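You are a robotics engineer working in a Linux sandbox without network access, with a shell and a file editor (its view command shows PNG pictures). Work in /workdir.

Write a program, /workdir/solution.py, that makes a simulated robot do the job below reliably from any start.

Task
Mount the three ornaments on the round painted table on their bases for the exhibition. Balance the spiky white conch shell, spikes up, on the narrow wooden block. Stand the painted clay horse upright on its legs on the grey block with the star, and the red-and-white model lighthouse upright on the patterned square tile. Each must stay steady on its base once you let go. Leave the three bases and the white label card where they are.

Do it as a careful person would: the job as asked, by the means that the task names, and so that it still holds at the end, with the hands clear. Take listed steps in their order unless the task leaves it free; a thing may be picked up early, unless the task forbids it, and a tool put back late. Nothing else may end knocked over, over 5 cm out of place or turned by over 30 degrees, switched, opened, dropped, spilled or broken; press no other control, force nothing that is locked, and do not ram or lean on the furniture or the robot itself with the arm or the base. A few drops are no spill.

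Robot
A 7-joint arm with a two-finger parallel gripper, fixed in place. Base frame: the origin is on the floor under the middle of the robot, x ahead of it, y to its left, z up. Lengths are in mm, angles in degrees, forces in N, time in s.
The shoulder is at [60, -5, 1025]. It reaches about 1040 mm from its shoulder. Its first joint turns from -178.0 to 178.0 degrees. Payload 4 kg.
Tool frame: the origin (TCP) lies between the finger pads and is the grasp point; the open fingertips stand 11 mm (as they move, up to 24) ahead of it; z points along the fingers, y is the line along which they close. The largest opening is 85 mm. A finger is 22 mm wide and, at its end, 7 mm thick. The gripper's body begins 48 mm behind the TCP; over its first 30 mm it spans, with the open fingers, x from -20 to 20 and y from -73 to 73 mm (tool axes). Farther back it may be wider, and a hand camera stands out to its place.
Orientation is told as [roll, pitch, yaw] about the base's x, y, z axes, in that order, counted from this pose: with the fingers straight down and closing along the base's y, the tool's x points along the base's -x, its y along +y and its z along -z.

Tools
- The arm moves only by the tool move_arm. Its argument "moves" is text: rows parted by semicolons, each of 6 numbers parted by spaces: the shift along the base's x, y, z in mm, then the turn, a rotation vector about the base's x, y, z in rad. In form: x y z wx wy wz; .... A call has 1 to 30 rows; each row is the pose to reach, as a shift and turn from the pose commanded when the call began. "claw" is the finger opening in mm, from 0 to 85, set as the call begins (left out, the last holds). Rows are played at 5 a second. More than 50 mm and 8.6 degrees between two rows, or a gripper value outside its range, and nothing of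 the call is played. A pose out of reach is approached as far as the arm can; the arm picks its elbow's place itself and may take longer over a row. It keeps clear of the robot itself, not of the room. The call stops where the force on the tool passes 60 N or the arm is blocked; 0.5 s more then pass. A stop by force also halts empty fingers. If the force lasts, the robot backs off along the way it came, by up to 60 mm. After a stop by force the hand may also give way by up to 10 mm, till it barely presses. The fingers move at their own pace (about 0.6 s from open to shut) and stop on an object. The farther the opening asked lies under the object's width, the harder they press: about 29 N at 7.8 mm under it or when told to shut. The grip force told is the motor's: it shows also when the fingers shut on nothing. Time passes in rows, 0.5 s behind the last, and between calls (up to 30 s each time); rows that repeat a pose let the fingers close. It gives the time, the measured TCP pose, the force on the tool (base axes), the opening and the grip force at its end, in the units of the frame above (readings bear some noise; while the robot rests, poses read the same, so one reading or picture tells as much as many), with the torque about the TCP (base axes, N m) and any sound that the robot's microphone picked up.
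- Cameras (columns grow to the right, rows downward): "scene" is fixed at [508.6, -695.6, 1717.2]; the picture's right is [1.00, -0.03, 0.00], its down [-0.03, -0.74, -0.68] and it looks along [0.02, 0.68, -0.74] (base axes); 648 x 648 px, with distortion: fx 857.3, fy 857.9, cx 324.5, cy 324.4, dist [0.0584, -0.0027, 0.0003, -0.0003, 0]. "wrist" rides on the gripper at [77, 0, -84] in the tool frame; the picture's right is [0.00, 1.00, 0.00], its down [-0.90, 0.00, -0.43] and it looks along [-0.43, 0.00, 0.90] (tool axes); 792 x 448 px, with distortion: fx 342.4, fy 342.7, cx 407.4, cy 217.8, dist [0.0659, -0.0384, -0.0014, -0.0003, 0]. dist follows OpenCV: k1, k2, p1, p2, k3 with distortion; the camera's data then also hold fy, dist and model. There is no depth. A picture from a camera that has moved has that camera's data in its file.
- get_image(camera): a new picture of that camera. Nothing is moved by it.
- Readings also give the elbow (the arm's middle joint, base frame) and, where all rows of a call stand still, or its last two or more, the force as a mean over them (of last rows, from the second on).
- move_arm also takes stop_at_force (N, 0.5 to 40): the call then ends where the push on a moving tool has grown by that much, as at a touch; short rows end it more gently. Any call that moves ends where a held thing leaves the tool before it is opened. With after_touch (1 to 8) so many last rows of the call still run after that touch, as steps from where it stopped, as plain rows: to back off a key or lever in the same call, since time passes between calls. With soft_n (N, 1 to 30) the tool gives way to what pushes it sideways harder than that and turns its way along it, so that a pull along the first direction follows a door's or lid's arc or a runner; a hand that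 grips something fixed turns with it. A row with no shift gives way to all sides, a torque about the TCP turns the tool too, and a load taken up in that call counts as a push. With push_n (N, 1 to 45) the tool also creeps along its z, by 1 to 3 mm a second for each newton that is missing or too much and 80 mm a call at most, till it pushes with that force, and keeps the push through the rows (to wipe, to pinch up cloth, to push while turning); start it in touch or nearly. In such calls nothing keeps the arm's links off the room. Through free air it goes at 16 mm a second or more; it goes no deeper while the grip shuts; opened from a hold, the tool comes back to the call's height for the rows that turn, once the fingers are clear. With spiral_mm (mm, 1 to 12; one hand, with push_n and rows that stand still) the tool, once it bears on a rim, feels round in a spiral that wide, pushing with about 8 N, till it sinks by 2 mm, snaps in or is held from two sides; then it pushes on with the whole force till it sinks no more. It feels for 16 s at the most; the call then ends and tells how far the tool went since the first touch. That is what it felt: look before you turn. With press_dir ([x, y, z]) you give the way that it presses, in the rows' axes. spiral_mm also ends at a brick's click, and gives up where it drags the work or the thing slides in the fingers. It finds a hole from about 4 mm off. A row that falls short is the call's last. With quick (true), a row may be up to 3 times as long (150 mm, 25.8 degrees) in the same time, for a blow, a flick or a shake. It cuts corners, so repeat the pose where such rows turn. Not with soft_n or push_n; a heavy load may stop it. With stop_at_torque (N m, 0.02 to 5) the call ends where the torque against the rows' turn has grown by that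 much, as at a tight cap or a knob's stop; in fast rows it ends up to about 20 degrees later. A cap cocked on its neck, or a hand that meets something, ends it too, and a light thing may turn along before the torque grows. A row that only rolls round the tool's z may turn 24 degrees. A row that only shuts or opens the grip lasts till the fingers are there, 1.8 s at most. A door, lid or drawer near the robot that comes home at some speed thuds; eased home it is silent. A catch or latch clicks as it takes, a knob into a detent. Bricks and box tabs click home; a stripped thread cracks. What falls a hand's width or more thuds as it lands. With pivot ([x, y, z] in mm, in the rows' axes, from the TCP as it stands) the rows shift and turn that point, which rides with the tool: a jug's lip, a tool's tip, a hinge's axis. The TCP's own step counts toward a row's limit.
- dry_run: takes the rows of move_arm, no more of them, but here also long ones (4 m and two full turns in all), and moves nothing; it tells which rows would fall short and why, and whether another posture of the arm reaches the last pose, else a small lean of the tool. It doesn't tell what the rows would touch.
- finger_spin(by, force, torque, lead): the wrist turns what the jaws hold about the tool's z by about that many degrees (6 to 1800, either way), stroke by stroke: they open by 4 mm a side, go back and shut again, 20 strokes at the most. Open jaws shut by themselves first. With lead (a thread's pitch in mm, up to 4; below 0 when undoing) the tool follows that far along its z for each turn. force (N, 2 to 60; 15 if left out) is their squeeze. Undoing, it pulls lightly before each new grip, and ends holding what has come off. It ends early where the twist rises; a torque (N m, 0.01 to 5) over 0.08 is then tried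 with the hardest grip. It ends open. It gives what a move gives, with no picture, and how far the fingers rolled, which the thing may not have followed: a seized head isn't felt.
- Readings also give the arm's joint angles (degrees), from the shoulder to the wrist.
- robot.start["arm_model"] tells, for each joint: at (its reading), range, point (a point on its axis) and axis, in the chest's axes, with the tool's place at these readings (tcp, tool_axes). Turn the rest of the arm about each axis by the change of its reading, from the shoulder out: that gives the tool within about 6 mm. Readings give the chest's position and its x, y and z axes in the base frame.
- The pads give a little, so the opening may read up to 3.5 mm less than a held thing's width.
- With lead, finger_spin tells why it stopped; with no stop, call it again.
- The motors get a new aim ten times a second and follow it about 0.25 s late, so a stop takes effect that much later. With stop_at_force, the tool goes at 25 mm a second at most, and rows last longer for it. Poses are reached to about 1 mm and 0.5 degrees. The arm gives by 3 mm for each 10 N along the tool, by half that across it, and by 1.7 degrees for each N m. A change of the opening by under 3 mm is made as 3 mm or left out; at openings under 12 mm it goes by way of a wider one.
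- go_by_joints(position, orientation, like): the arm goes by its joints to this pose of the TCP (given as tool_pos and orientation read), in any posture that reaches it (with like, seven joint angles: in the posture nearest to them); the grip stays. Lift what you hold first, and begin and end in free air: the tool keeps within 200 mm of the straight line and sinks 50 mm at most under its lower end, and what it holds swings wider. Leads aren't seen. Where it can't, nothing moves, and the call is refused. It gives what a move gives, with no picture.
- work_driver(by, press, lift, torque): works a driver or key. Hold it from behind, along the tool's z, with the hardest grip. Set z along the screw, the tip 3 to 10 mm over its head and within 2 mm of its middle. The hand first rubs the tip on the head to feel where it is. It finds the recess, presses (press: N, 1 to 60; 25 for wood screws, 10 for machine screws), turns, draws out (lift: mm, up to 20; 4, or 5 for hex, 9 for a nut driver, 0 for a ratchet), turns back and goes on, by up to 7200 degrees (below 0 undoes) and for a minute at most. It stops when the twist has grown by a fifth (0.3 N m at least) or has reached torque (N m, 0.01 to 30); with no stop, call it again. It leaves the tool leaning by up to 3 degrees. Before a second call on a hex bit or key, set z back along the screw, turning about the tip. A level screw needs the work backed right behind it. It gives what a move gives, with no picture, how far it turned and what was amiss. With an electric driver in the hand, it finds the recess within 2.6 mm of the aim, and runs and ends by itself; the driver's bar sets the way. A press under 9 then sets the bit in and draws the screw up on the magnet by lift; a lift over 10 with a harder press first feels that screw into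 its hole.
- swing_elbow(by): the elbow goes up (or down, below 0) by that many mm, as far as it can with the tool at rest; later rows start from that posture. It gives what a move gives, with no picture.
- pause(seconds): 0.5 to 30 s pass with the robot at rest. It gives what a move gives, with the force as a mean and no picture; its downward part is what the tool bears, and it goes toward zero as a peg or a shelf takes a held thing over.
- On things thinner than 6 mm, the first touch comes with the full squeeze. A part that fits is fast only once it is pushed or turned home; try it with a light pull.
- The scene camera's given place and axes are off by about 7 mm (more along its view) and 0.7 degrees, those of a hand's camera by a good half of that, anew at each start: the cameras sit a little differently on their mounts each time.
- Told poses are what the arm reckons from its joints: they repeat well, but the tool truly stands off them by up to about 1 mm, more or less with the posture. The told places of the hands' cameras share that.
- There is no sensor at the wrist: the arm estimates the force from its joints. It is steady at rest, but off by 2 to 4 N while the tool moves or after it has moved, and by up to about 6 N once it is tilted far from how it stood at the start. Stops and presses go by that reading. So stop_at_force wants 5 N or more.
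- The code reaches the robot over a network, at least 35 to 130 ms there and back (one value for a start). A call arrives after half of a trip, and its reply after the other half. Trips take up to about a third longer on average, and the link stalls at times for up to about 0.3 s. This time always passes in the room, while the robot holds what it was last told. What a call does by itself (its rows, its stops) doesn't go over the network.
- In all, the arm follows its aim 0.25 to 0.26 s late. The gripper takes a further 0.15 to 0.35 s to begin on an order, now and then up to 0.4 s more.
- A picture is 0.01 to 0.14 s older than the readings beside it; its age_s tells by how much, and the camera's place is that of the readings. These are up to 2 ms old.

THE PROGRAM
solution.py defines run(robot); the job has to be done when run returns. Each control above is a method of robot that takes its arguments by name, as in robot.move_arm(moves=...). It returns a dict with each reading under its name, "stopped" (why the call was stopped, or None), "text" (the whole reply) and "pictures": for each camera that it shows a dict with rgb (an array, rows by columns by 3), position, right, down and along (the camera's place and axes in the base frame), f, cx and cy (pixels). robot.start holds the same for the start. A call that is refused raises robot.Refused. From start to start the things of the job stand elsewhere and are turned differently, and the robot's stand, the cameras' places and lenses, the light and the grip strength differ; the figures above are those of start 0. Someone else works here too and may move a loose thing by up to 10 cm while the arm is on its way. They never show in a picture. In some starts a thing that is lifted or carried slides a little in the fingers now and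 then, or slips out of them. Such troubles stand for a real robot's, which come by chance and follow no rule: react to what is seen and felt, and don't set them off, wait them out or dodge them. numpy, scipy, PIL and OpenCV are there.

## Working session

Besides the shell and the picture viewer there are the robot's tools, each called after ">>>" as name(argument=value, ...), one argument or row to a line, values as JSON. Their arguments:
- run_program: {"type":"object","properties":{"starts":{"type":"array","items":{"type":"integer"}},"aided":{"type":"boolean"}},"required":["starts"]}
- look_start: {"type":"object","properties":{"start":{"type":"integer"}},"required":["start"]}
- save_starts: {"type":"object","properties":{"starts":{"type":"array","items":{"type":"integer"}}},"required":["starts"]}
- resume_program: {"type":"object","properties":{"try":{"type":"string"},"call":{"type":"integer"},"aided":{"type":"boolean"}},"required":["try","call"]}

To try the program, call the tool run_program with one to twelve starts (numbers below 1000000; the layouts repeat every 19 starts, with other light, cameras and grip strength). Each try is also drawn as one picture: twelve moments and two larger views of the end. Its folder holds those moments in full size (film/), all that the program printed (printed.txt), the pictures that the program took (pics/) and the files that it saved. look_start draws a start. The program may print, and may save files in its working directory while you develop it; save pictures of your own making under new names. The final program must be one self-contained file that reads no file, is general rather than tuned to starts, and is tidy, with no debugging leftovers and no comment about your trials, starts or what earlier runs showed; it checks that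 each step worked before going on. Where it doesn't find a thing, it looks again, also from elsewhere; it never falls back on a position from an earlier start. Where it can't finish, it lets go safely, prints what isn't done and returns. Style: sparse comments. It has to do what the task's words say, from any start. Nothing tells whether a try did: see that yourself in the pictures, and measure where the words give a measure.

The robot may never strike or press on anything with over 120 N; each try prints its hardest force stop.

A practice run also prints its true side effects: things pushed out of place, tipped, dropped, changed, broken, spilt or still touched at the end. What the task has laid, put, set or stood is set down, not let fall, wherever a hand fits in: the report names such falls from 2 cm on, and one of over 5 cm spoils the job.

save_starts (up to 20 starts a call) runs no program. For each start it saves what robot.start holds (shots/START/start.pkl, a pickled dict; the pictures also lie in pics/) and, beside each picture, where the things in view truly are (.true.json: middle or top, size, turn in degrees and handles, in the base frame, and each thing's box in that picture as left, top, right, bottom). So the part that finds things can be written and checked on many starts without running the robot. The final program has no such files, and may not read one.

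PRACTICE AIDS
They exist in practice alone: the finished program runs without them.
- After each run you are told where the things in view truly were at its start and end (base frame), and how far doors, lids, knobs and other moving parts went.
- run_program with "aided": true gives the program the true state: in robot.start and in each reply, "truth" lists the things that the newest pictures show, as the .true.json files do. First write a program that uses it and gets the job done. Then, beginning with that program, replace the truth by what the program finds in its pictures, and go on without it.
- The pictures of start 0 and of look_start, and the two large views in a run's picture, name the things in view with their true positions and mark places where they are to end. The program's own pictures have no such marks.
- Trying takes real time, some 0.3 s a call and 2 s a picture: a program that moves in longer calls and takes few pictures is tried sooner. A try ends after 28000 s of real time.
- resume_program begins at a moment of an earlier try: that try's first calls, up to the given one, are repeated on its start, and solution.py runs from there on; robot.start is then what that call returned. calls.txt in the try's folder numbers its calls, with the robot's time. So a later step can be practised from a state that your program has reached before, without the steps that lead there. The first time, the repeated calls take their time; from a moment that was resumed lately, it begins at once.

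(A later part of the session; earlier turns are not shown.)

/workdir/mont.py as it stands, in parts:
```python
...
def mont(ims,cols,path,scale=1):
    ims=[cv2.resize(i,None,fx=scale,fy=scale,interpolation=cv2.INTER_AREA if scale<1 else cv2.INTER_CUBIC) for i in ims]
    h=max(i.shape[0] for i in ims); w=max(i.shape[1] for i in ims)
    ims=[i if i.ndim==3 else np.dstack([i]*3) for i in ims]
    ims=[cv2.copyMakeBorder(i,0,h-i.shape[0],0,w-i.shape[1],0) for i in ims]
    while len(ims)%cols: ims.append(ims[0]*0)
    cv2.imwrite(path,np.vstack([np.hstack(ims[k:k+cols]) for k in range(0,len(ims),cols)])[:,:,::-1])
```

>>> run_program(
  starts=[300,301,302,303,304,305,306,307,308,309,310,311],
  aided=false,
)

```text
start 300: the program ran to its end; ended at 191 s after 93 calls; force stops 0; side effects: none; picture: runs/029_start300/film.png
truly, at the start (base frame, mm): clay horse middle [364.0, 96.0, 760.0], turned 115.0 degrees; lino block middle [461.0, 231.0, 713.0], turned -100.0 degrees; small model lighthouse middle [454.0, 111.0, 772.0], turned -70.0 degrees; painted tile middle [631.0, 284.0, 709.0], turned 155.0 degrees; conch shell middle [435.0, -10.0, 757.0], turned 180.0 degrees; wooden plaque middle [671.0, 31.0, 717.0], turned -126.0 degrees
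truly, at the end (base frame, mm): clay horse middle [447.0, 234.0, 776.0], turned 169.0 degrees; lino block middle [461.0, 231.0, 713.0], turned -100.0 degrees; small model lighthouse middle [632.0, 284.0, 780.0], turned -64.0 degrees; painted tile middle [631.0, 284.0, 709.0], turned 155.0 degrees; conch shell middle [670.0, 31.0, 781.0], turned 144.0 degrees; wooden plaque middle [671.0, 31.0, 717.0], turned -126.0 degrees; exhibit label middle [690.0, 170.0, 724.0], turned -110.0 degrees; near radiator valve middle [825.0, 314.0, 1036.0], turned to 0.0 degrees (shut 0.0, open 180.0)
truly, parts that move: near radiator valve turns from 0 (shut) to 180 (open) degrees: 0 at the start, 0 to 0 on the way, 0 at the end
Looking again: the ornament slipped out of the fingers.
All three ornaments stand on their bases.

start 301: the program ran to its end; ended at 157 s after 75 calls; force stops 0; side effects: none; picture: runs/029_start301/film.png
truly, at the start (base frame, mm): clay horse middle [580.0, 172.0, 760.0], turned -98.0 degrees; lino block middle [772.0, 71.0, 713.0], turned 10.0 degrees; small model lighthouse middle [664.0, 79.0, 772.0], turned 10.0 degrees; painted tile middle [764.0, 212.0, 709.0], turned 97.0 degrees; conch shell middle [635.0, -10.0, 757.0], turned 180.0 degrees; wooden plaque middle [897.0, 43.0, 717.0], turned -42.0 degrees; decorated bottle middle [580.0, 620.0, 1087.0], turned -140.0 degrees
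truly, at the end (base frame, mm): clay horse middle [771.0, 56.0, 776.0], turned -80.0 degrees; lino block middle [772.0, 71.0, 713.0], turned 10.0 degrees; small model lighthouse middle [764.0, 211.0, 780.0], turned 26.0 degrees; painted tile middle [764.0, 212.0, 709.0], turned 97.0 degrees; conch shell middle [899.0, 42.0, 781.0], turned -152.0 degrees; wooden plaque middle [897.0, 43.0, 717.0], turned -42.0 degrees; exhibit label middle [890.0, 170.0, 724.0], turned -110.0 degrees; near radiator valve middle [1025.0, 314.0, 1036.0], turned to 0.0 degrees (shut 0.0, open 180.0)
truly, parts that move: near radiator valve turns from 0 (shut) to 180 (open) degrees: 0 at the start, 0 to 0 on the way, 0 at the end
All three ornaments stand on their bases.

start 302: the program ran to its end; ended at 148 s after 74 calls; force stops 0; side effects: none; picture: runs/029_start302/film.png
truly, at the start (base frame, mm): clay horse middle [474.0, 124.0, 760.0], turned -13.0 degrees; lino block middle [678.0, 57.0, 713.0], turned 27.0 degrees; small model lighthouse middle [580.0, 48.0, 772.0], turned -86.0 degrees; painted tile middle [708.0, 184.0, 709.0], turned -109.0 degrees; conch shell middle [535.0, -110.0, 757.0], turned 180.0 degrees; wooden plaque middle [715.0, -81.0, 717.0], turned 75.0 degrees; decorated bottle middle [480.0, 520.0, 1087.0], turned -140.0 degrees; exhibit label middle [790.0, 70.0, 724.0], turned -110.0 degrees; seashell lamp base with its shade middle [635.0, 600.0, 1167.0], turned -180.0 degrees
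truly, at the end (base frame, mm): clay horse middle [681.0, 52.0, 776.0], turned -63.0 degrees; lino block middle [678.0, 57.0, 713.0], turned 27.0 degrees; small model lighthouse middle [706.0, 185.0, 780.0], turned -88.0 degrees; painted tile middle [708.0, 184.0, 709.0], turned -109.0 degrees; conch shell middle [716.0, -81.0, 781.0], turned 166.0 degrees; wooden plaque middle [715.0, -81.0, 717.0], turned 75.0 degrees; exhibit label middle [790.0, 70.0, 724.0], turned -110.0 degrees
All three ornaments stand on their bases.

start 303: the program ran to its end; ended at 150 s after 71 calls; force stops 0; side effects: none; picture: runs/029_start303/film.png
truly, at the start (base frame, mm): clay horse middle [565.0, 240.0, 760.0], turned 45.0 degrees; lino block middle [696.0, 103.0, 713.0], turned -71.0 degrees; small model lighthouse middle [554.0, 139.0, 772.0], turned -25.0 degrees; painted tile middle [695.0, 268.0, 709.0], turned 6.0 degrees; conch shell middle [585.0, -10.0, 757.0], turned 180.0 degrees; wooden plaque middle [831.0, 40.0, 717.0], turned -32.0 degrees; decorated bottle middle [530.0, 620.0, 1087.0], turned -140.0 degrees
truly, at the end (base frame, mm): clay horse middle [706.0, 106.0, 776.0], turned 20.0 degrees; lino block middle [696.0, 103.0, 713.0], turned -71.0 degrees; small model lighthouse middle [695.0, 269.0, 780.0], turned -17.0 degrees; painted tile middle [695.0, 268.0, 709.0], turned 6.0 degrees; conch shell middle [831.0, 42.0, 781.0], turned -123.0 degrees; wooden plaque middle [831.0, 40.0, 717.0], turned -32.0 degrees; exhibit label middle [840.0, 170.0, 724.0], turned -110.0 degrees; near radiator valve middle [975.0, 314.0, 1036.0], turned to 0.0 degrees (shut 0.0, open 180.0)
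truly, parts that move: near radiator valve turns from 0 (shut) to 180 (open) degrees: 0 at the start, 0 to 0 on the way, 0 at the end
All three ornaments stand on their bases.

start 304: the program ran to its end; ended at 183 s after 88 calls; force stops 0; side effects: none; picture: runs/029_start304/film.png
truly, at the start (base frame, mm): clay horse middle [610.0, 199.0, 760.0], turned -168.0 degrees; lino block middle [626.0, 46.0, 713.0], turned -157.0 degrees; small model lighthouse middle [511.0, 40.0, 772.0], turned 135.0 degrees; painted tile middle [752.0, 136.0, 709.0], turned -97.0 degrees; conch shell middle [585.0, -60.0, 757.0], turned 180.0 degrees; wooden plaque middle [789.0, -13.0, 717.0], turned 48.0 degrees
truly, at the end (base frame, mm): clay horse middle [621.0, 57.0, 776.0], turned 113.0 degrees; lino block middle [626.0, 46.0, 713.0], turned -157.0 degrees; small model lighthouse middle [752.0, 136.0, 780.0], turned 146.0 degrees; painted tile middle [752.0, 136.0, 709.0], turned -97.0 degrees; conch shell middle [785.0, -12.0, 781.0], turned 139.0 degrees; wooden plaque middle [789.0, -13.0, 717.0], turned 48.0 degrees; exhibit label middle [840.0, 120.0, 724.0], turned -110.0 degrees
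truly, parts that move: near radiator valve turns from 0 (shut) to 180 (open) degrees: 0 at the start, 0 to 0 on the way, 0 at the end
Looking again: the conch shell is not where it was.
All three ornaments stand on their bases.

start 305: the program ran to its end; ended at 180 s after 85 calls; force stops 0; side effects: none; picture: runs/029_start305/film.png
truly, at the start (base frame, mm): clay horse middle [422.0, 239.0, 760.0], turned 119.0 degrees; lino block middle [577.0, 156.0, 713.0], turned -153.0 degrees; small model lighthouse middle [454.0, 131.0, 772.0], turned -150.0 degrees; painted tile middle [606.0, 316.0, 709.0], turned -110.0 degrees; conch shell middle [485.0, 40.0, 757.0], turned 180.0 degrees; wooden plaque middle [670.0, 40.0, 717.0], turned -90.0 degrees; exhibit label middle [740.0, 220.0, 724.0], turned -110.0 degrees
truly, at the end (base frame, mm): clay horse middle [573.0, 166.0, 776.0], turned 116.0 degrees; lino block middle [577.0, 156.0, 713.0], turned -153.0 degrees; small model lighthouse middle [607.0, 316.0, 780.0], turned -132.0 degrees; painted tile middle [606.0, 316.0, 709.0], turned -110.0 degrees; conch shell middle [670.0, 40.0, 781.0], turned -179.0 degrees; wooden plaque middle [670.0, 40.0, 717.0], turned -90.0 degrees; exhibit label middle [740.0, 220.0, 724.0], turned -110.0 degrees
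Looking again: the conch shell is not where it was.
All three ornaments stand on their bases.

start 306: the program ran to its end; ended at 185 s after 88 calls; force stops 0; side effects: none; picture: runs/029_start306/film.png
truly, at the start (base frame, mm): clay horse middle [529.0, 183.0, 760.0], turned 74.0 degrees; lino block middle [754.0, 60.0, 713.0], turned -173.0 degrees; small model lighthouse middle [547.0, 64.0, 772.0], turned -24.0 degrees; painted tile middle [725.0, 197.0, 709.0], turned -77.0 degrees; conch shell middle [585.0, -60.0, 757.0], turned 180.0 degrees; wooden plaque middle [770.0, -60.0, 717.0], turned -90.0 degrees
truly, at the end (base frame, mm): clay horse middle [753.0, 73.0, 776.0], turned 97.0 degrees; lino block middle [754.0, 60.0, 713.0], turned -173.0 degrees; small model lighthouse middle [725.0, 198.0, 780.0], turned -12.0 degrees; painted tile middle [725.0, 197.0, 709.0], turned -77.0 degrees; conch shell middle [766.0, -59.0, 781.0], turned -180.0 degrees; wooden plaque middle [770.0, -60.0, 717.0], turned -90.0 degrees; exhibit label middle [840.0, 120.0, 724.0], turned -110.0 degrees
Looking again: the conch shell is not where it was.
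All three ornaments stand on their bases.

start 307: the program ran to its end; ended at 169 s after 79 calls; force stops 0; side effects: none; picture: runs/029_start307/film.png
truly, at the start (base frame, mm): clay horse middle [487.0, 283.0, 760.0], turned 64.0 degrees; lino block middle [627.0, 143.0, 713.0], turned -82.0 degrees; small model lighthouse middle [500.0, 145.0, 772.0], turned 131.0 degrees; painted tile middle [611.0, 255.0, 709.0], turned 41.0 degrees; conch shell middle [485.0, -10.0, 757.0], turned 180.0 degrees; wooden plaque middle [670.0, -10.0, 717.0], turned -90.0 degrees
truly, at the end (base frame, mm): clay horse middle [640.0, 145.0, 776.0], turned 7.0 degrees; lino block middle [627.0, 143.0, 713.0], turned -82.0 degrees; small model lighthouse middle [610.0, 256.0, 780.0], turned 138.0 degrees; painted tile middle [611.0, 255.0, 709.0], turned 41.0 degrees; conch shell middle [670.0, -10.0, 781.0], turned -179.0 degrees; wooden plaque middle [670.0, -10.0, 717.0], turned -90.0 degrees; exhibit label middle [740.0, 170.0, 724.0], turned -110.0 degrees
Looking again: the clay horse is not where it was.
All three ornaments stand on their bases.

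start 308: the program ran to its end; ended at 240 s after 117 calls; force stops 0; side effects: none; picture: runs/029_start308/film.png
truly, at the start (base frame, mm): clay horse middle [544.0, 231.0, 760.0], turned 10.0 degrees; lino block middle [629.0, 93.0, 713.0], turned -62.0 degrees; small model lighthouse middle [484.0, 137.0, 772.0], turned -162.0 degrees; painted tile middle [665.0, 246.0, 709.0], turned 81.0 degrees; conch shell middle [535.0, -10.0, 757.0], turned 180.0 degrees; wooden plaque middle [720.0, -10.0, 717.0], turned -90.0 degrees; exhibit label middle [790.0, 170.0, 724.0], turned -110.0 degrees; decorated bottle middle [480.0, 620.0, 1087.0], turned -140.0 degrees
truly, at the end (base frame, mm): clay horse middle [637.0, 98.0, 776.0], turned 28.0 degrees; lino block middle [629.0, 93.0, 713.0], turned -62.0 degrees; small model lighthouse middle [665.0, 246.0, 780.0], turned -148.0 degrees; painted tile middle [665.0, 246.0, 709.0], turned 81.0 degrees; conch shell middle [721.0, -10.0, 781.0], turned -179.0 degrees; wooden plaque middle [720.0, -10.0, 717.0], turned -90.0 degrees; exhibit label middle [790.0, 170.0, 724.0], turned -110.0 degrees
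Looking again: the ornament slipped out of the fingers.
Looking again: the ornament slipped out of the fingers.
All three ornaments stand on their bases.

start 309: the program ran to its end; ended at 146 s after 71 calls; force stops 0; side effects: none; picture: runs/029_start309/film.png
truly, at the start (base frame, mm): clay horse middle [532.0, 177.0, 760.0], turned 58.0 degrees; lino block middle [626.0, 46.0, 713.0], turned 60.0 degrees; small model lighthouse middle [500.0, 55.0, 772.0], turned -112.0 degrees; painted tile middle [672.0, 232.0, 709.0], turned 7.0 degrees; conch shell middle [535.0, -60.0, 757.0], turned 180.0 degrees; wooden plaque middle [771.0, -4.0, 717.0], turned -126.0 degrees
truly, at the end (base frame, mm): clay horse middle [635.0, 42.0, 776.0], turned -28.0 degrees; lino block middle [626.0, 46.0, 713.0], turned 60.0 degrees; small model lighthouse middle [672.0, 233.0, 780.0], turned -99.0 degrees; painted tile middle [672.0, 232.0, 709.0], turned 7.0 degrees; conch shell middle [773.0, -3.0, 781.0], turned 145.0 degrees; wooden plaque middle [771.0, -4.0, 717.0], turned -126.0 degrees; exhibit label middle [790.0, 120.0, 724.0], turned -110.0 degrees; decorated bottle middle [480.0, 570.0, 1087.0], turned -140.0 degrees
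All three ornaments stand on their bases.

start 310: the program ran to its end; ended at 184 s after 87 calls; force stops 0; side effects: none; picture: runs/029_start310/film.png
truly, at the start (base frame, mm): clay horse middle [441.0, 230.0, 760.0], turned 81.0 degrees; lino block middle [584.0, 147.0, 713.0], turned 104.0 degrees; small model lighthouse middle [460.0, 89.0, 772.0], turned -167.0 degrees; painted tile middle [528.0, 266.0, 709.0], turned 78.0 degrees; conch shell middle [435.0, -10.0, 757.0], turned 180.0 degrees; wooden plaque middle [620.0, -10.0, 717.0], turned -90.0 degrees; decorated bottle middle [380.0, 620.0, 1087.0], turned -140.0 degrees; exhibit label middle [690.0, 170.0, 724.0], turned -110.0 degrees; near radiator valve middle [825.0, 314.0, 1036.0], turned to 0.0 degrees (shut 0.0, open 180.0)
truly, at the end (base frame, mm): clay horse middle [595.0, 149.0, 776.0], turned 14.0 degrees; lino block middle [584.0, 147.0, 713.0], turned 104.0 degrees; small model lighthouse middle [527.0, 265.0, 780.0], turned -153.0 degrees; painted tile middle [528.0, 266.0, 709.0], turned 78.0 degrees; conch shell middle [619.0, -10.0, 781.0], turned -180.0 degrees; wooden plaque middle [620.0, -10.0, 717.0], turned -90.0 degrees; exhibit label middle [690.0, 170.0, 724.0], turned -110.0 degrees
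truly, parts that move: near radiator valve turns from 0 (shut) to 180 (open) degrees: 0 at the start, 0 to 0 on the way, 0 at the end
Looking again: the conch shell is not where it was.
All three ornaments stand on their bases.

start 311: the program ran to its end; ended at 176 s after 85 calls; force stops 0; side effects: none; picture: runs/029_start311/film.png
truly, at the start (base frame, mm): clay horse middle [605.0, 278.0, 760.0], turned 174.0 degrees; lino block middle [754.0, 150.0, 713.0], turned -167.0 degrees; small model lighthouse middle [559.0, 187.0, 772.0], turned 178.0 degrees; painted tile middle [726.0, 319.0, 709.0], turned 120.0 degrees; conch shell middle [527.0, 88.0, 757.0], turned 174.0 degrees; wooden plaque middle [770.0, 40.0, 717.0], turned -90.0 degrees
truly, at the end (base frame, mm): clay horse middle [752.0, 162.0, 776.0], turned 103.0 degrees; lino block middle [754.0, 150.0, 713.0], turned -167.0 degrees; small model lighthouse middle [727.0, 321.0, 780.0], turned -176.0 degrees; painted tile middle [726.0, 319.0, 709.0], turned 120.0 degrees; conch shell middle [767.0, 39.0, 781.0], turned -180.0 degrees; wooden plaque middle [770.0, 40.0, 717.0], turned -90.0 degrees; exhibit label middle [840.0, 220.0, 724.0], turned -110.0 degrees
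Looking again: the conch shell is not where it was.
All three ornaments stand on their bases.
```

View /workdir/runs/029_start308/film.png

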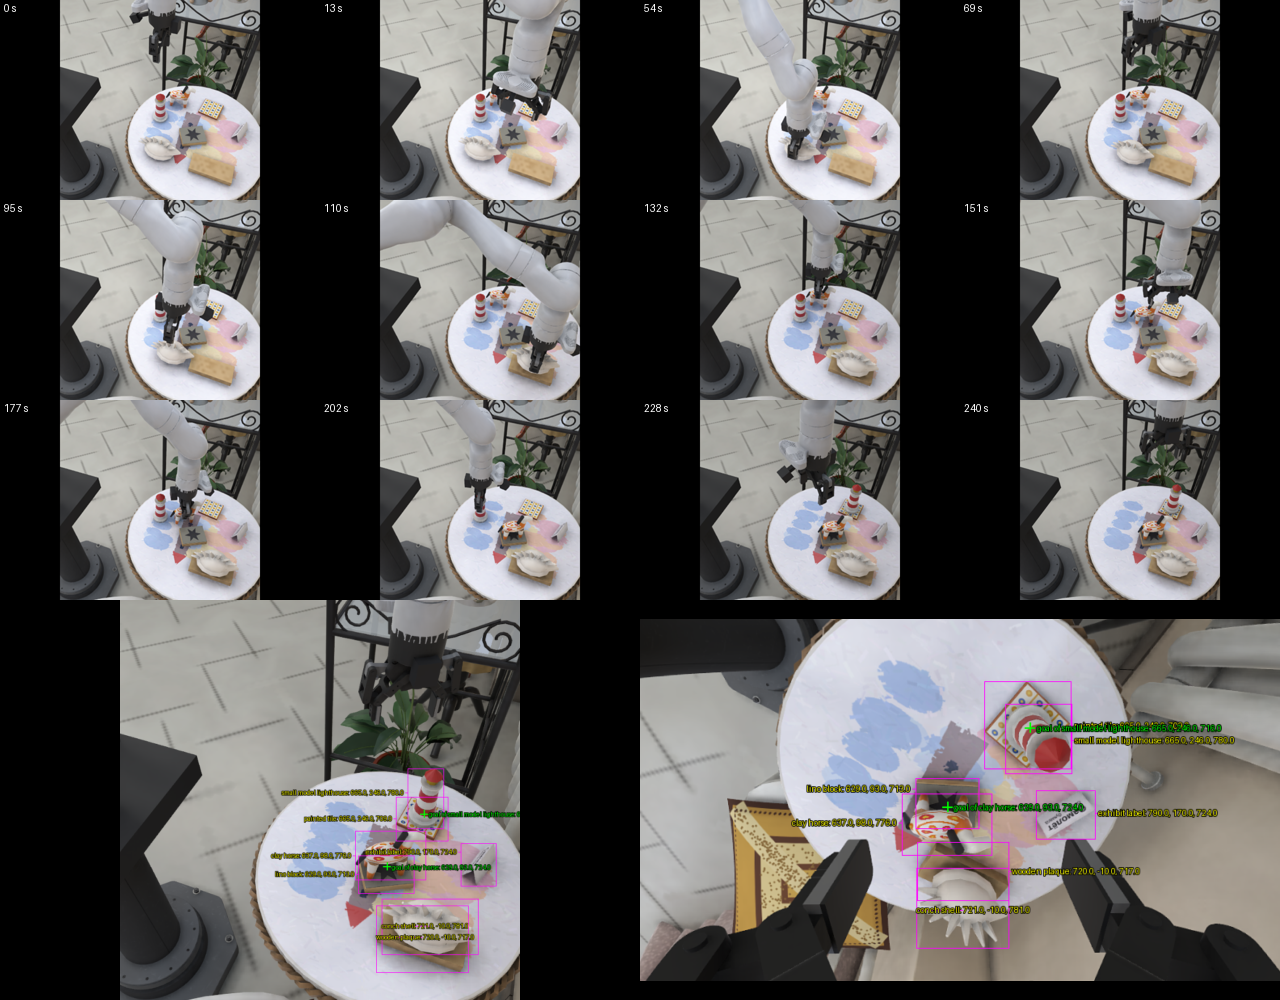

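View /workdir/runs/029_start301/film.png

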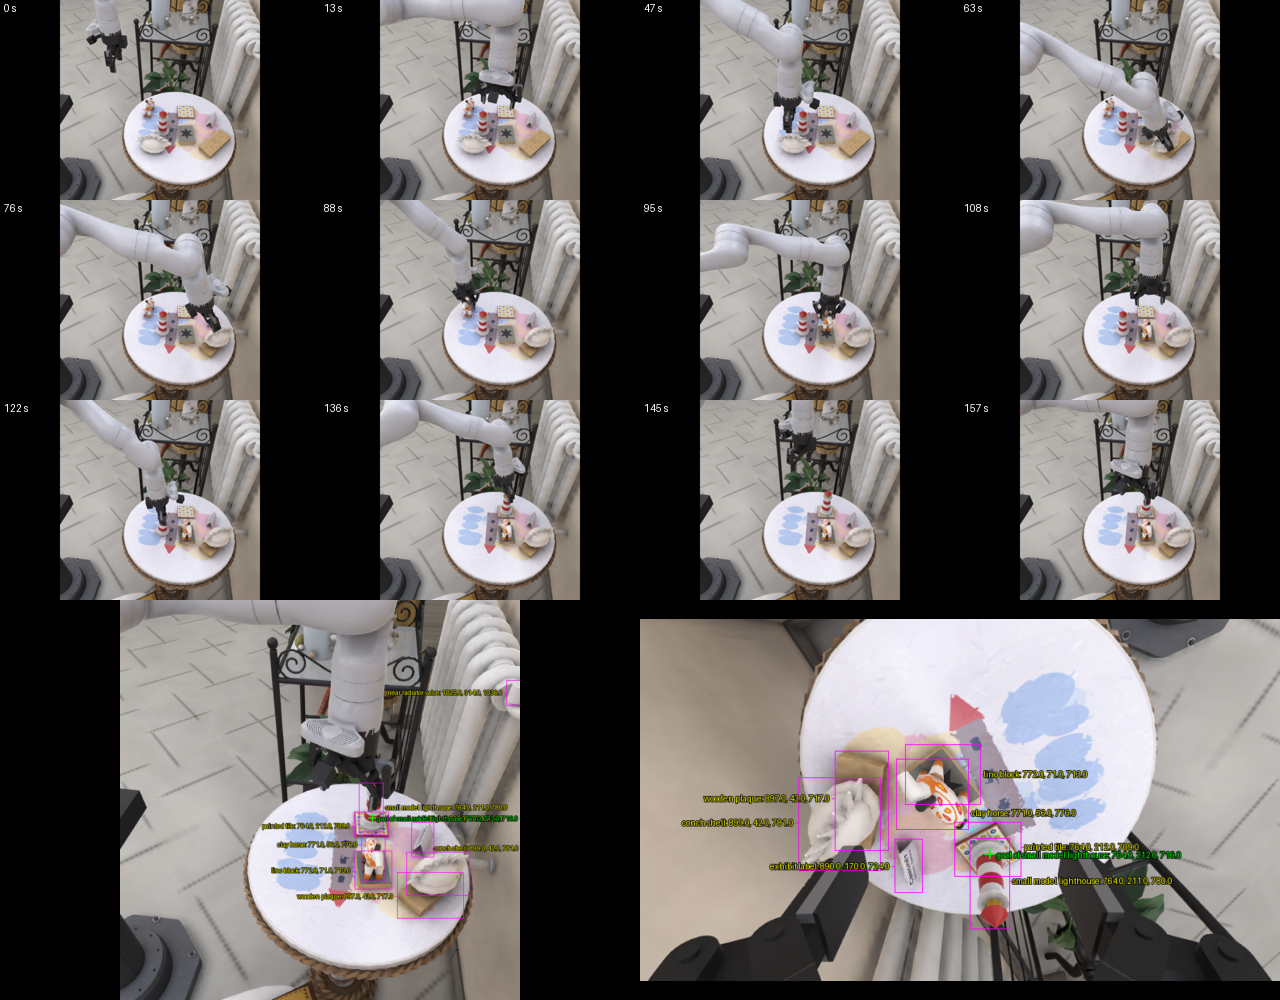

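```bash
cd /workdir && ls runs/029_start300 runs/029_start300/film; ls runs/029_start300/pics | head -50 | tr '\n' ' '; cat mont.py
```

```text
runs/029_start300:
calls.txt
film
film.png
pics
printed.txt
solution.py

runs/029_start300/film:
00_0s.png
01_11s.png
02_55s.png
03_61s.png
04_74s.png
05_96s.png
06_111s.png
07_126s.png
08_143s.png
09_151s.png
10_174s.png
11_191s.png
000_scene.json 000_scene.png 000_wrist.json 000_wrist.png 002_wrist.json 002_wrist.png 005_wrist.json 005_wrist.png 007_wrist.json 007_wrist.png 010_wrist.json 010_wrist.png 012_wrist.json 012_wrist.png 015_wrist.json 015_wrist.png 017_wrist.json 017_wrist.png 028_wrist.json 028_wrist.png 030_wrist.json 030_wrist.png 033_wrist.json 033_wrist.png 035_wrist.json 035_wrist.png 037_wrist.json 037_wrist.png 041_wrist.json 041_wrist.png 043_wrist.json 043_wrist.png 049_wrist.json 049_wrist.png 053_wrist.json 053_wrist.png 060_wrist.json 060_wrist.png 063_wrist.json 063_wrist.png 065_wrist.json 065_wrist.png 070_wrist.json 070_wrist.png 074_wrist.json 074_wrist.png 081_wrist.json 081_wrist.png 083_wrist.json 083_wrist.png import sys,cv2,numpy as np
def mont(ims,cols,path,scale=1):
    ims=[cv2.resize(i,None,fx=scale,fy=scale,interpolation=cv2.INTER_AREA if scale<1 else cv2.INTER_CUBIC) for i in ims]
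    h=max(i.shape[0] for i in ims); w=max(i.shape[1] for i in ims)
    ims=[i if i.ndim==3 else np.dstack([i]*3) for i in ims]
    ims=[cv2.copyMakeBorder(i,0,h-i.shape[0],0,w-i.shape[1],0) for i in ims]
    while len(ims)%cols: ims.append(ims[0]*0)
    cv2.imwrite(path,np.vstack([np.hstack(ims[k:k+cols]) for k in range(0,len(ims),cols)])[:,:,::-1])
```

>>> run_program(
  starts=[312,313,314,315,316,317,318,319,320,321,322,323],
  aided=false,
)

```text
start 312: the program ran to its end; ended at 149 s after 72 calls; force stops 0; side effects: none; picture: runs/030_start312/film.png
truly, at the start (base frame, mm): clay horse middle [504.0, 156.0, 760.0], turned 150.0 degrees; lino block middle [509.0, 7.0, 713.0], turned 165.0 degrees; small model lighthouse middle [410.0, -13.0, 772.0], turned -92.0 degrees; painted tile middle [632.0, 182.0, 709.0], turned -156.0 degrees; conch shell middle [485.0, -110.0, 757.0], turned 180.0 degrees; wooden plaque middle [725.0, -75.0, 717.0], turned 106.0 degrees; decorated bottle middle [430.0, 520.0, 1087.0], turned -140.0 degrees; exhibit label middle [740.0, 70.0, 724.0], turned -110.0 degrees; near radiator valve middle [875.0, 214.0, 1036.0], turned to 0.0 degrees (shut 0.0, open 180.0)
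truly, at the end (base frame, mm): clay horse middle [513.0, 19.0, 776.0], turned 75.0 degrees; lino block middle [509.0, 7.0, 713.0], turned 165.0 degrees; small model lighthouse middle [631.0, 183.0, 780.0], turned -75.0 degrees; painted tile middle [632.0, 182.0, 709.0], turned -156.0 degrees; conch shell middle [725.0, -75.0, 781.0], turned -164.0 degrees; wooden plaque middle [725.0, -75.0, 717.0], turned 106.0 degrees; exhibit label middle [740.0, 70.0, 724.0], turned -110.0 degrees; near radiator valve middle [875.0, 214.0, 1036.0], turned to 0.0 degrees (shut 0.0, open 180.0)
truly, parts that move: near radiator valve turns from 0 (shut) to 180 (open) degrees: 0 at the start, 0 to 0 on the way, 0 at the end
All three ornaments stand on their bases.

start 313: the program ran to its end; ended at 158 s after 73 calls; force stops 0; side effects: none; picture: runs/030_start313/film.png
truly, at the start (base frame, mm): clay horse middle [577.0, 250.0, 760.0], turned 180.0 degrees; lino block middle [624.0, 149.0, 713.0], turned -154.0 degrees; small model lighthouse middle [520.0, 130.0, 772.0], turned 180.0 degrees; painted tile middle [776.0, 289.0, 709.0], turned 115.0 degrees; conch shell middle [597.0, 23.0, 757.0], turned -179.0 degrees; wooden plaque middle [770.0, -10.0, 717.0], turned -90.0 degrees; decorated bottle middle [530.0, 620.0, 1087.0], turned -140.0 degrees
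truly, at the end (base frame, mm): clay horse middle [619.0, 161.0, 776.0], turned 116.0 degrees; lino block middle [624.0, 149.0, 713.0], turned -154.0 degrees; small model lighthouse middle [767.0, 284.0, 780.0], turned 173.0 degrees; painted tile middle [776.0, 289.0, 709.0], turned 115.0 degrees; conch shell middle [764.0, -10.0, 781.0], turned 180.0 degrees; wooden plaque middle [770.0, -10.0, 717.0], turned -90.0 degrees; exhibit label middle [840.0, 170.0, 724.0], turned -110.0 degrees; near radiator valve middle [975.0, 314.0, 1036.0], turned to 0.0 degrees (shut 0.0, open 180.0)
truly, parts that move: near radiator valve turns from 0 (shut) to 180 (open) degrees: 0 at the start, 0 to 0 on the way, 0 at the end
Looking again: the lighthouse is not where it was.
All three ornaments stand on their bases.

start 314: the program ran to its end; ended at 145 s after 72 calls; force stops 0; side effects: none; picture: runs/030_start314/film.png
truly, at the start (base frame, mm): clay horse middle [513.0, 290.0, 760.0], turned -48.0 degrees; lino block middle [640.0, 205.0, 713.0], turned 127.0 degrees; small model lighthouse middle [514.0, 194.0, 772.0], turned 7.0 degrees; painted tile middle [640.0, 320.0, 709.0], turned 180.0 degrees; conch shell middle [484.0, 71.0, 757.0], turned 175.0 degrees; wooden plaque middle [651.0, 86.0, 717.0], turned -95.0 degrees
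truly, at the end (base frame, mm): clay horse middle [630.0, 197.0, 776.0], turned -143.0 degrees; lino block middle [640.0, 205.0, 713.0], turned 127.0 degrees; small model lighthouse middle [640.0, 319.0, 780.0], turned 5.0 degrees; painted tile middle [640.0, 320.0, 709.0], turned 180.0 degrees; conch shell middle [650.0, 84.0, 781.0], turned 175.0 degrees; wooden plaque middle [651.0, 86.0, 717.0], turned -95.0 degrees; exhibit label middle [740.0, 220.0, 724.0], turned -110.0 degrees
All three ornaments stand on their bases.

start 315: the program ran to its end; ended at 185 s after 92 calls; force stops 0; side effects: none; picture: runs/030_start315/film.png
truly, at the start (base frame, mm): clay horse middle [733.0, 339.0, 760.0], turned 98.0 degrees; lino block middle [582.0, 210.0, 713.0], turned 113.0 degrees; small model lighthouse middle [524.0, 312.0, 772.0], turned 12.0 degrees; painted tile middle [650.0, 337.0, 709.0], turned -179.0 degrees; conch shell middle [595.0, 61.0, 757.0], turned -2.0 degrees; wooden plaque middle [786.0, 96.0, 717.0], turned -83.0 degrees
truly, at the end (base frame, mm): clay horse middle [591.0, 212.0, 776.0], turned 22.0 degrees; lino block middle [582.0, 210.0, 713.0], turned 113.0 degrees; small model lighthouse middle [649.0, 337.0, 780.0], turned 1.0 degrees; painted tile middle [650.0, 337.0, 709.0], turned -179.0 degrees; conch shell middle [787.0, 95.0, 781.0], turned 4.0 degrees; wooden plaque middle [786.0, 96.0, 717.0], turned -83.0 degrees; exhibit label middle [790.0, 220.0, 724.0], turned -110.0 degrees
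Looking again: the ornament slipped out of the fingers.
All three ornaments stand on their bases.

start 316: the program ran to its end; ended at 151 s after 72 calls; force stops 0; side effects: none; picture: runs/030_start316/film.png
truly, at the start (base frame, mm): clay horse middle [467.0, 183.0, 760.0], turned -96.0 degrees; lino block middle [516.0, 7.0, 713.0], turned 136.0 degrees; small model lighthouse middle [395.0, 29.0, 772.0], turned -153.0 degrees; painted tile middle [604.0, 151.0, 709.0], turned 177.0 degrees; conch shell middle [435.0, -110.0, 757.0], turned 180.0 degrees; wooden plaque middle [689.0, -81.0, 717.0], turned -69.0 degrees; exhibit label middle [690.0, 70.0, 724.0], turned -110.0 degrees; near radiator valve middle [825.0, 214.0, 1036.0], turned to 0.0 degrees (shut 0.0, open 180.0)
truly, at the end (base frame, mm): clay horse middle [507.0, 0.0, 776.0], turned -133.0 degrees; lino block middle [516.0, 7.0, 713.0], turned 137.0 degrees; small model lighthouse middle [603.0, 152.0, 780.0], turned -152.0 degrees; painted tile middle [604.0, 151.0, 709.0], turned 177.0 degrees; conch shell middle [688.0, -81.0, 781.0], turned -159.0 degrees; wooden plaque middle [689.0, -81.0, 717.0], turned -69.0 degrees; exhibit label middle [690.0, 70.0, 724.0], turned -110.0 degrees; near radiator valve middle [825.0, 214.0, 1036.0], turned to 0.0 degrees (shut 0.0, open 180.0)
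truly, parts that move: near radiator valve turns from 0 (shut) to 180 (open) degrees: 0 at the start, 0 to 0 on the way, 0 at the end
All three ornaments stand on their bases.

start 317: the program ran to its end; ended at 313 s after 158 calls; force stops 0; side effects: none; picture: runs/030_start317/film.png
truly, at the start (base frame, mm): clay horse middle [483.0, 101.0, 760.0], turned 19.0 degrees; lino block middle [696.0, -19.0, 713.0], turned -73.0 degrees; small model lighthouse middle [524.0, -77.0, 772.0], turned -5.0 degrees; painted tile middle [712.0, 134.0, 709.0], turned -108.0 degrees; conch shell middle [535.0, -160.0, 757.0], turned 180.0 degrees; wooden plaque middle [720.0, -160.0, 717.0], turned -90.0 degrees; decorated bottle middle [480.0, 470.0, 1087.0], turned -140.0 degrees
truly, at the end (base frame, mm): clay horse middle [707.0, -15.0, 776.0], turned 17.0 degrees; lino block middle [696.0, -19.0, 713.0], turned -73.0 degrees; small model lighthouse middle [713.0, 134.0, 780.0], turned 4.0 degrees; painted tile middle [712.0, 134.0, 709.0], turned -108.0 degrees; conch shell middle [719.0, -161.0, 781.0], turned -180.0 degrees; wooden plaque middle [720.0, -160.0, 717.0], turned -90.0 degrees; exhibit label middle [790.0, 20.0, 724.0], turned -110.0 degrees; decorated bottle middle [480.0, 470.0, 1087.0], turned -140.0 degrees
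Looking again: the conch shell is not where it was.
Looking again: the ornament slipped out of the fingers.
Looking again: the ornament slipped out of the fingers.
All three ornaments stand on their bases.

start 318: the program ran to its end; ended at 244 s after 117 calls; force stops 0; side effects: none; picture: runs/030_start318/film.png
truly, at the start (base frame, mm): clay horse middle [503.0, 181.0, 760.0], turned 145.0 degrees; lino block middle [640.0, 90.0, 713.0], turned -32.0 degrees; small model lighthouse middle [485.0, 88.0, 772.0], turned 80.0 degrees; painted tile middle [640.0, 220.0, 709.0], turned 180.0 degrees; conch shell middle [488.0, -23.0, 757.0], turned 166.0 degrees; wooden plaque middle [751.0, -22.0, 717.0], turned -95.0 degrees; decorated bottle middle [430.0, 570.0, 1087.0], turned -140.0 degrees
truly, at the end (base frame, mm): clay horse middle [646.0, 101.0, 776.0], turned 58.0 degrees; lino block middle [640.0, 90.0, 713.0], turned -32.0 degrees; small model lighthouse middle [639.0, 220.0, 780.0], turned 89.0 degrees; painted tile middle [640.0, 220.0, 709.0], turned 180.0 degrees; conch shell middle [751.0, -22.0, 781.0], turned 176.0 degrees; wooden plaque middle [751.0, -22.0, 717.0], turned -95.0 degrees; exhibit label middle [740.0, 120.0, 724.0], turned -110.0 degrees
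truly, parts that move: near radiator valve turns from 0 (shut) to 180 (open) degrees: 0 at the start, 0 to 0 on the way, 0 at the end
Looking again: the ornament slipped out of the fingers.
Looking again: the ornament slipped out of the fingers.
All three ornaments stand on their bases.

start 319: the program ran to its end; ended at 147 s after 72 calls; force stops 0; side effects: none; picture: runs/030_start319/film.png
truly, at the start (base frame, mm): clay horse middle [364.0, 96.0, 760.0], turned 115.0 degrees; lino block middle [461.0, 231.0, 713.0], turned -100.0 degrees; small model lighthouse middle [454.0, 111.0, 772.0], turned -70.0 degrees; painted tile middle [631.0, 284.0, 709.0], turned 155.0 degrees; conch shell middle [435.0, -10.0, 757.0], turned 180.0 degrees; wooden plaque middle [671.0, 31.0, 717.0], turned -126.0 degrees; decorated bottle middle [380.0, 620.0, 1087.0], turned -140.0 degrees
truly, at the end (base frame, mm): clay horse middle [446.0, 233.0, 776.0], turned 170.0 degrees; lino block middle [461.0, 231.0, 713.0], turned -100.0 degrees; small model lighthouse middle [631.0, 285.0, 780.0], turned -56.0 degrees; painted tile middle [631.0, 284.0, 709.0], turned 155.0 degrees; conch shell middle [671.0, 32.0, 781.0], turned 144.0 degrees; wooden plaque middle [671.0, 31.0, 717.0], turned -126.0 degrees; exhibit label middle [690.0, 170.0, 724.0], turned -110.0 degrees; near radiator valve middle [825.0, 314.0, 1036.0], turned to 0.0 degrees (shut 0.0, open 180.0)
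truly, parts that move: near radiator valve turns from 0 (shut) to 180 (open) degrees: 0 at the start, 0 to 0 on the way, 0 at the end
All three ornaments stand on their bases.

start 320: the program ran to its end; ended at 153 s after 72 calls; force stops 0; side effects: none; picture: runs/030_start320/film.png
truly, at the start (base frame, mm): clay horse middle [580.0, 172.0, 760.0], turned -98.0 degrees; lino block middle [772.0, 71.0, 713.0], turned 10.0 degrees; small model lighthouse middle [664.0, 79.0, 772.0], turned 10.0 degrees; painted tile middle [764.0, 212.0, 709.0], turned 97.0 degrees; conch shell middle [635.0, -10.0, 757.0], turned 180.0 degrees; wooden plaque middle [897.0, 43.0, 717.0], turned -42.0 degrees; exhibit label middle [890.0, 170.0, 724.0], turned -110.0 degrees
truly, at the end (base frame, mm): clay horse middle [774.0, 57.0, 776.0], turned -80.0 degrees; lino block middle [772.0, 71.0, 713.0], turned 10.0 degrees; small model lighthouse middle [765.0, 211.0, 780.0], turned 26.0 degrees; painted tile middle [764.0, 212.0, 709.0], turned 97.0 degrees; conch shell middle [898.0, 43.0, 781.0], turned -151.0 degrees; wooden plaque middle [897.0, 43.0, 717.0], turned -42.0 degrees; exhibit label middle [890.0, 170.0, 724.0], turned -110.0 degrees; decorated bottle middle [580.0, 620.0, 1087.0], turned -140.0 degrees
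All three ornaments stand on their bases.

start 321: the program ran to its end; ended at 211 s after 100 calls; force stops 0; side effects: none; picture: runs/030_start321/film.png
truly, at the start (base frame, mm): clay horse middle [474.0, 124.0, 760.0], turned -13.0 degrees; lino block middle [678.0, 57.0, 713.0], turned 27.0 degrees; small model lighthouse middle [580.0, 48.0, 772.0], turned -86.0 degrees; painted tile middle [708.0, 184.0, 709.0], turned -109.0 degrees; conch shell middle [535.0, -110.0, 757.0], turned 180.0 degrees; wooden plaque middle [715.0, -81.0, 717.0], turned 75.0 degrees; exhibit label middle [790.0, 70.0, 724.0], turned -110.0 degrees
truly, at the end (base frame, mm): clay horse middle [684.0, 48.0, 776.0], turned -62.0 degrees; lino block middle [678.0, 57.0, 713.0], turned 27.0 degrees; small model lighthouse middle [709.0, 183.0, 780.0], turned -69.0 degrees; painted tile middle [708.0, 184.0, 709.0], turned -109.0 degrees; conch shell middle [714.0, -80.0, 781.0], turned 165.0 degrees; wooden plaque middle [715.0, -81.0, 717.0], turned 75.0 degrees; exhibit label middle [790.0, 70.0, 724.0], turned -110.0 degrees
Looking again: the grey block is not where it was.
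All three ornaments stand on their bases.

start 322: the program ran to its end; ended at 218 s after 104 calls; force stops 0; side effects: none; picture: runs/030_start322/film.png
truly, at the start (base frame, mm): clay horse middle [565.0, 240.0, 760.0], turned 45.0 degrees; lino block middle [696.0, 103.0, 713.0], turned -71.0 degrees; small model lighthouse middle [554.0, 139.0, 772.0], turned -25.0 degrees; painted tile middle [695.0, 268.0, 709.0], turned 6.0 degrees; conch shell middle [585.0, -10.0, 757.0], turned 180.0 degrees; wooden plaque middle [831.0, 40.0, 717.0], turned -32.0 degrees
truly, at the end (base frame, mm): clay horse middle [707.0, 106.0, 776.0], turned 19.0 degrees; lino block middle [696.0, 103.0, 713.0], turned -71.0 degrees; small model lighthouse middle [696.0, 267.0, 780.0], turned 69.0 degrees; painted tile middle [695.0, 268.0, 709.0], turned 6.0 degrees; conch shell middle [828.0, 40.0, 781.0], turned -124.0 degrees; wooden plaque middle [831.0, 40.0, 717.0], turned -32.0 degrees; exhibit label middle [840.0, 170.0, 724.0], turned -110.0 degrees
truly, parts that move: near radiator valve turns from 0 (shut) to 180 (open) degrees: 0 at the start, 0 to 0 on the way, 0 at the end
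Looking again: the grey block is not where it was.
All three ornaments stand on their bases.

start 323: the program ran to its end; ended at 447 s after 142 calls; force stops 0; side effects: none; picture: runs/030_start323/film.png
truly, at the start (base frame, mm): clay horse middle [610.0, 199.0, 760.0], turned -168.0 degrees; lino block middle [626.0, 46.0, 713.0], turned -157.0 degrees; small model lighthouse middle [511.0, 40.0, 772.0], turned 135.0 degrees; painted tile middle [752.0, 136.0, 709.0], turned -97.0 degrees; conch shell middle [585.0, -60.0, 757.0], turned 180.0 degrees; wooden plaque middle [789.0, -13.0, 717.0], turned 48.0 degrees; patchwork cushion middle [528.0, -387.0, 541.0]
truly, at the end (base frame, mm): clay horse middle [621.0, 56.0, 776.0], turned 113.0 degrees; lino block middle [626.0, 46.0, 713.0], turned -157.0 degrees; small model lighthouse middle [751.0, 136.0, 780.0], turned 155.0 degrees; painted tile middle [752.0, 136.0, 709.0], turned -97.0 degrees; conch shell middle [585.0, -60.0, 757.0], turned 180.0 degrees; wooden plaque middle [789.0, -13.0, 717.0], turned 48.0 degrees; exhibit label middle [840.0, 120.0, 724.0], turned -110.0 degrees
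Looking again: the conch shell was not seen.
Looking again: the conch shell was not seen.
Looking again: the conch shell was not seen.
Looking again: the lighthouse is not where it was.
Looking again: the conch shell was not seen.
Looking again: the clay horse is not where it was.
Looking again: the ornament slipped out of the fingers.
Not mounted: conch shell.
```

```bash
cd /workdir; ls runs/030_start323/pics | grep png | head -12 | tr '\n' ' '; cat runs/030_start323/pics/002_wrist.json | tr -d ' \n' | cut -c1-700; python3 - <<'E'
import cv2,glob
from mont import mont
F=sorted(glob.glob('runs/030_start323/pics/*wrist.png'))[:6]
mont([cv2.imread(f)[:,:,::-1] for f in F],2,'v_a.png',.8)
E
```

```text
000_scene.png 000_wrist.png 002_wrist.png 005_wrist.png 007_wrist.png 010_wrist.png 012_wrist.png 015_wrist.png 017_wrist.png 020_wrist.png 022_wrist.png 024_wrist.png {"position":[516.5,-80.4,1064.2],"right":[-0.5108,0.8597,-0.0033],"down":[0.775,0.4621,0.4309],"along":[0.372,0.2176,-0.9024],"f":342.4,"cx":407.4,"cy":217.8,"fy":342.7,"dist":[0.0659,-0.0384,-0.0014,-0.0003,0],"model":"radial","age_s":0.124}
```

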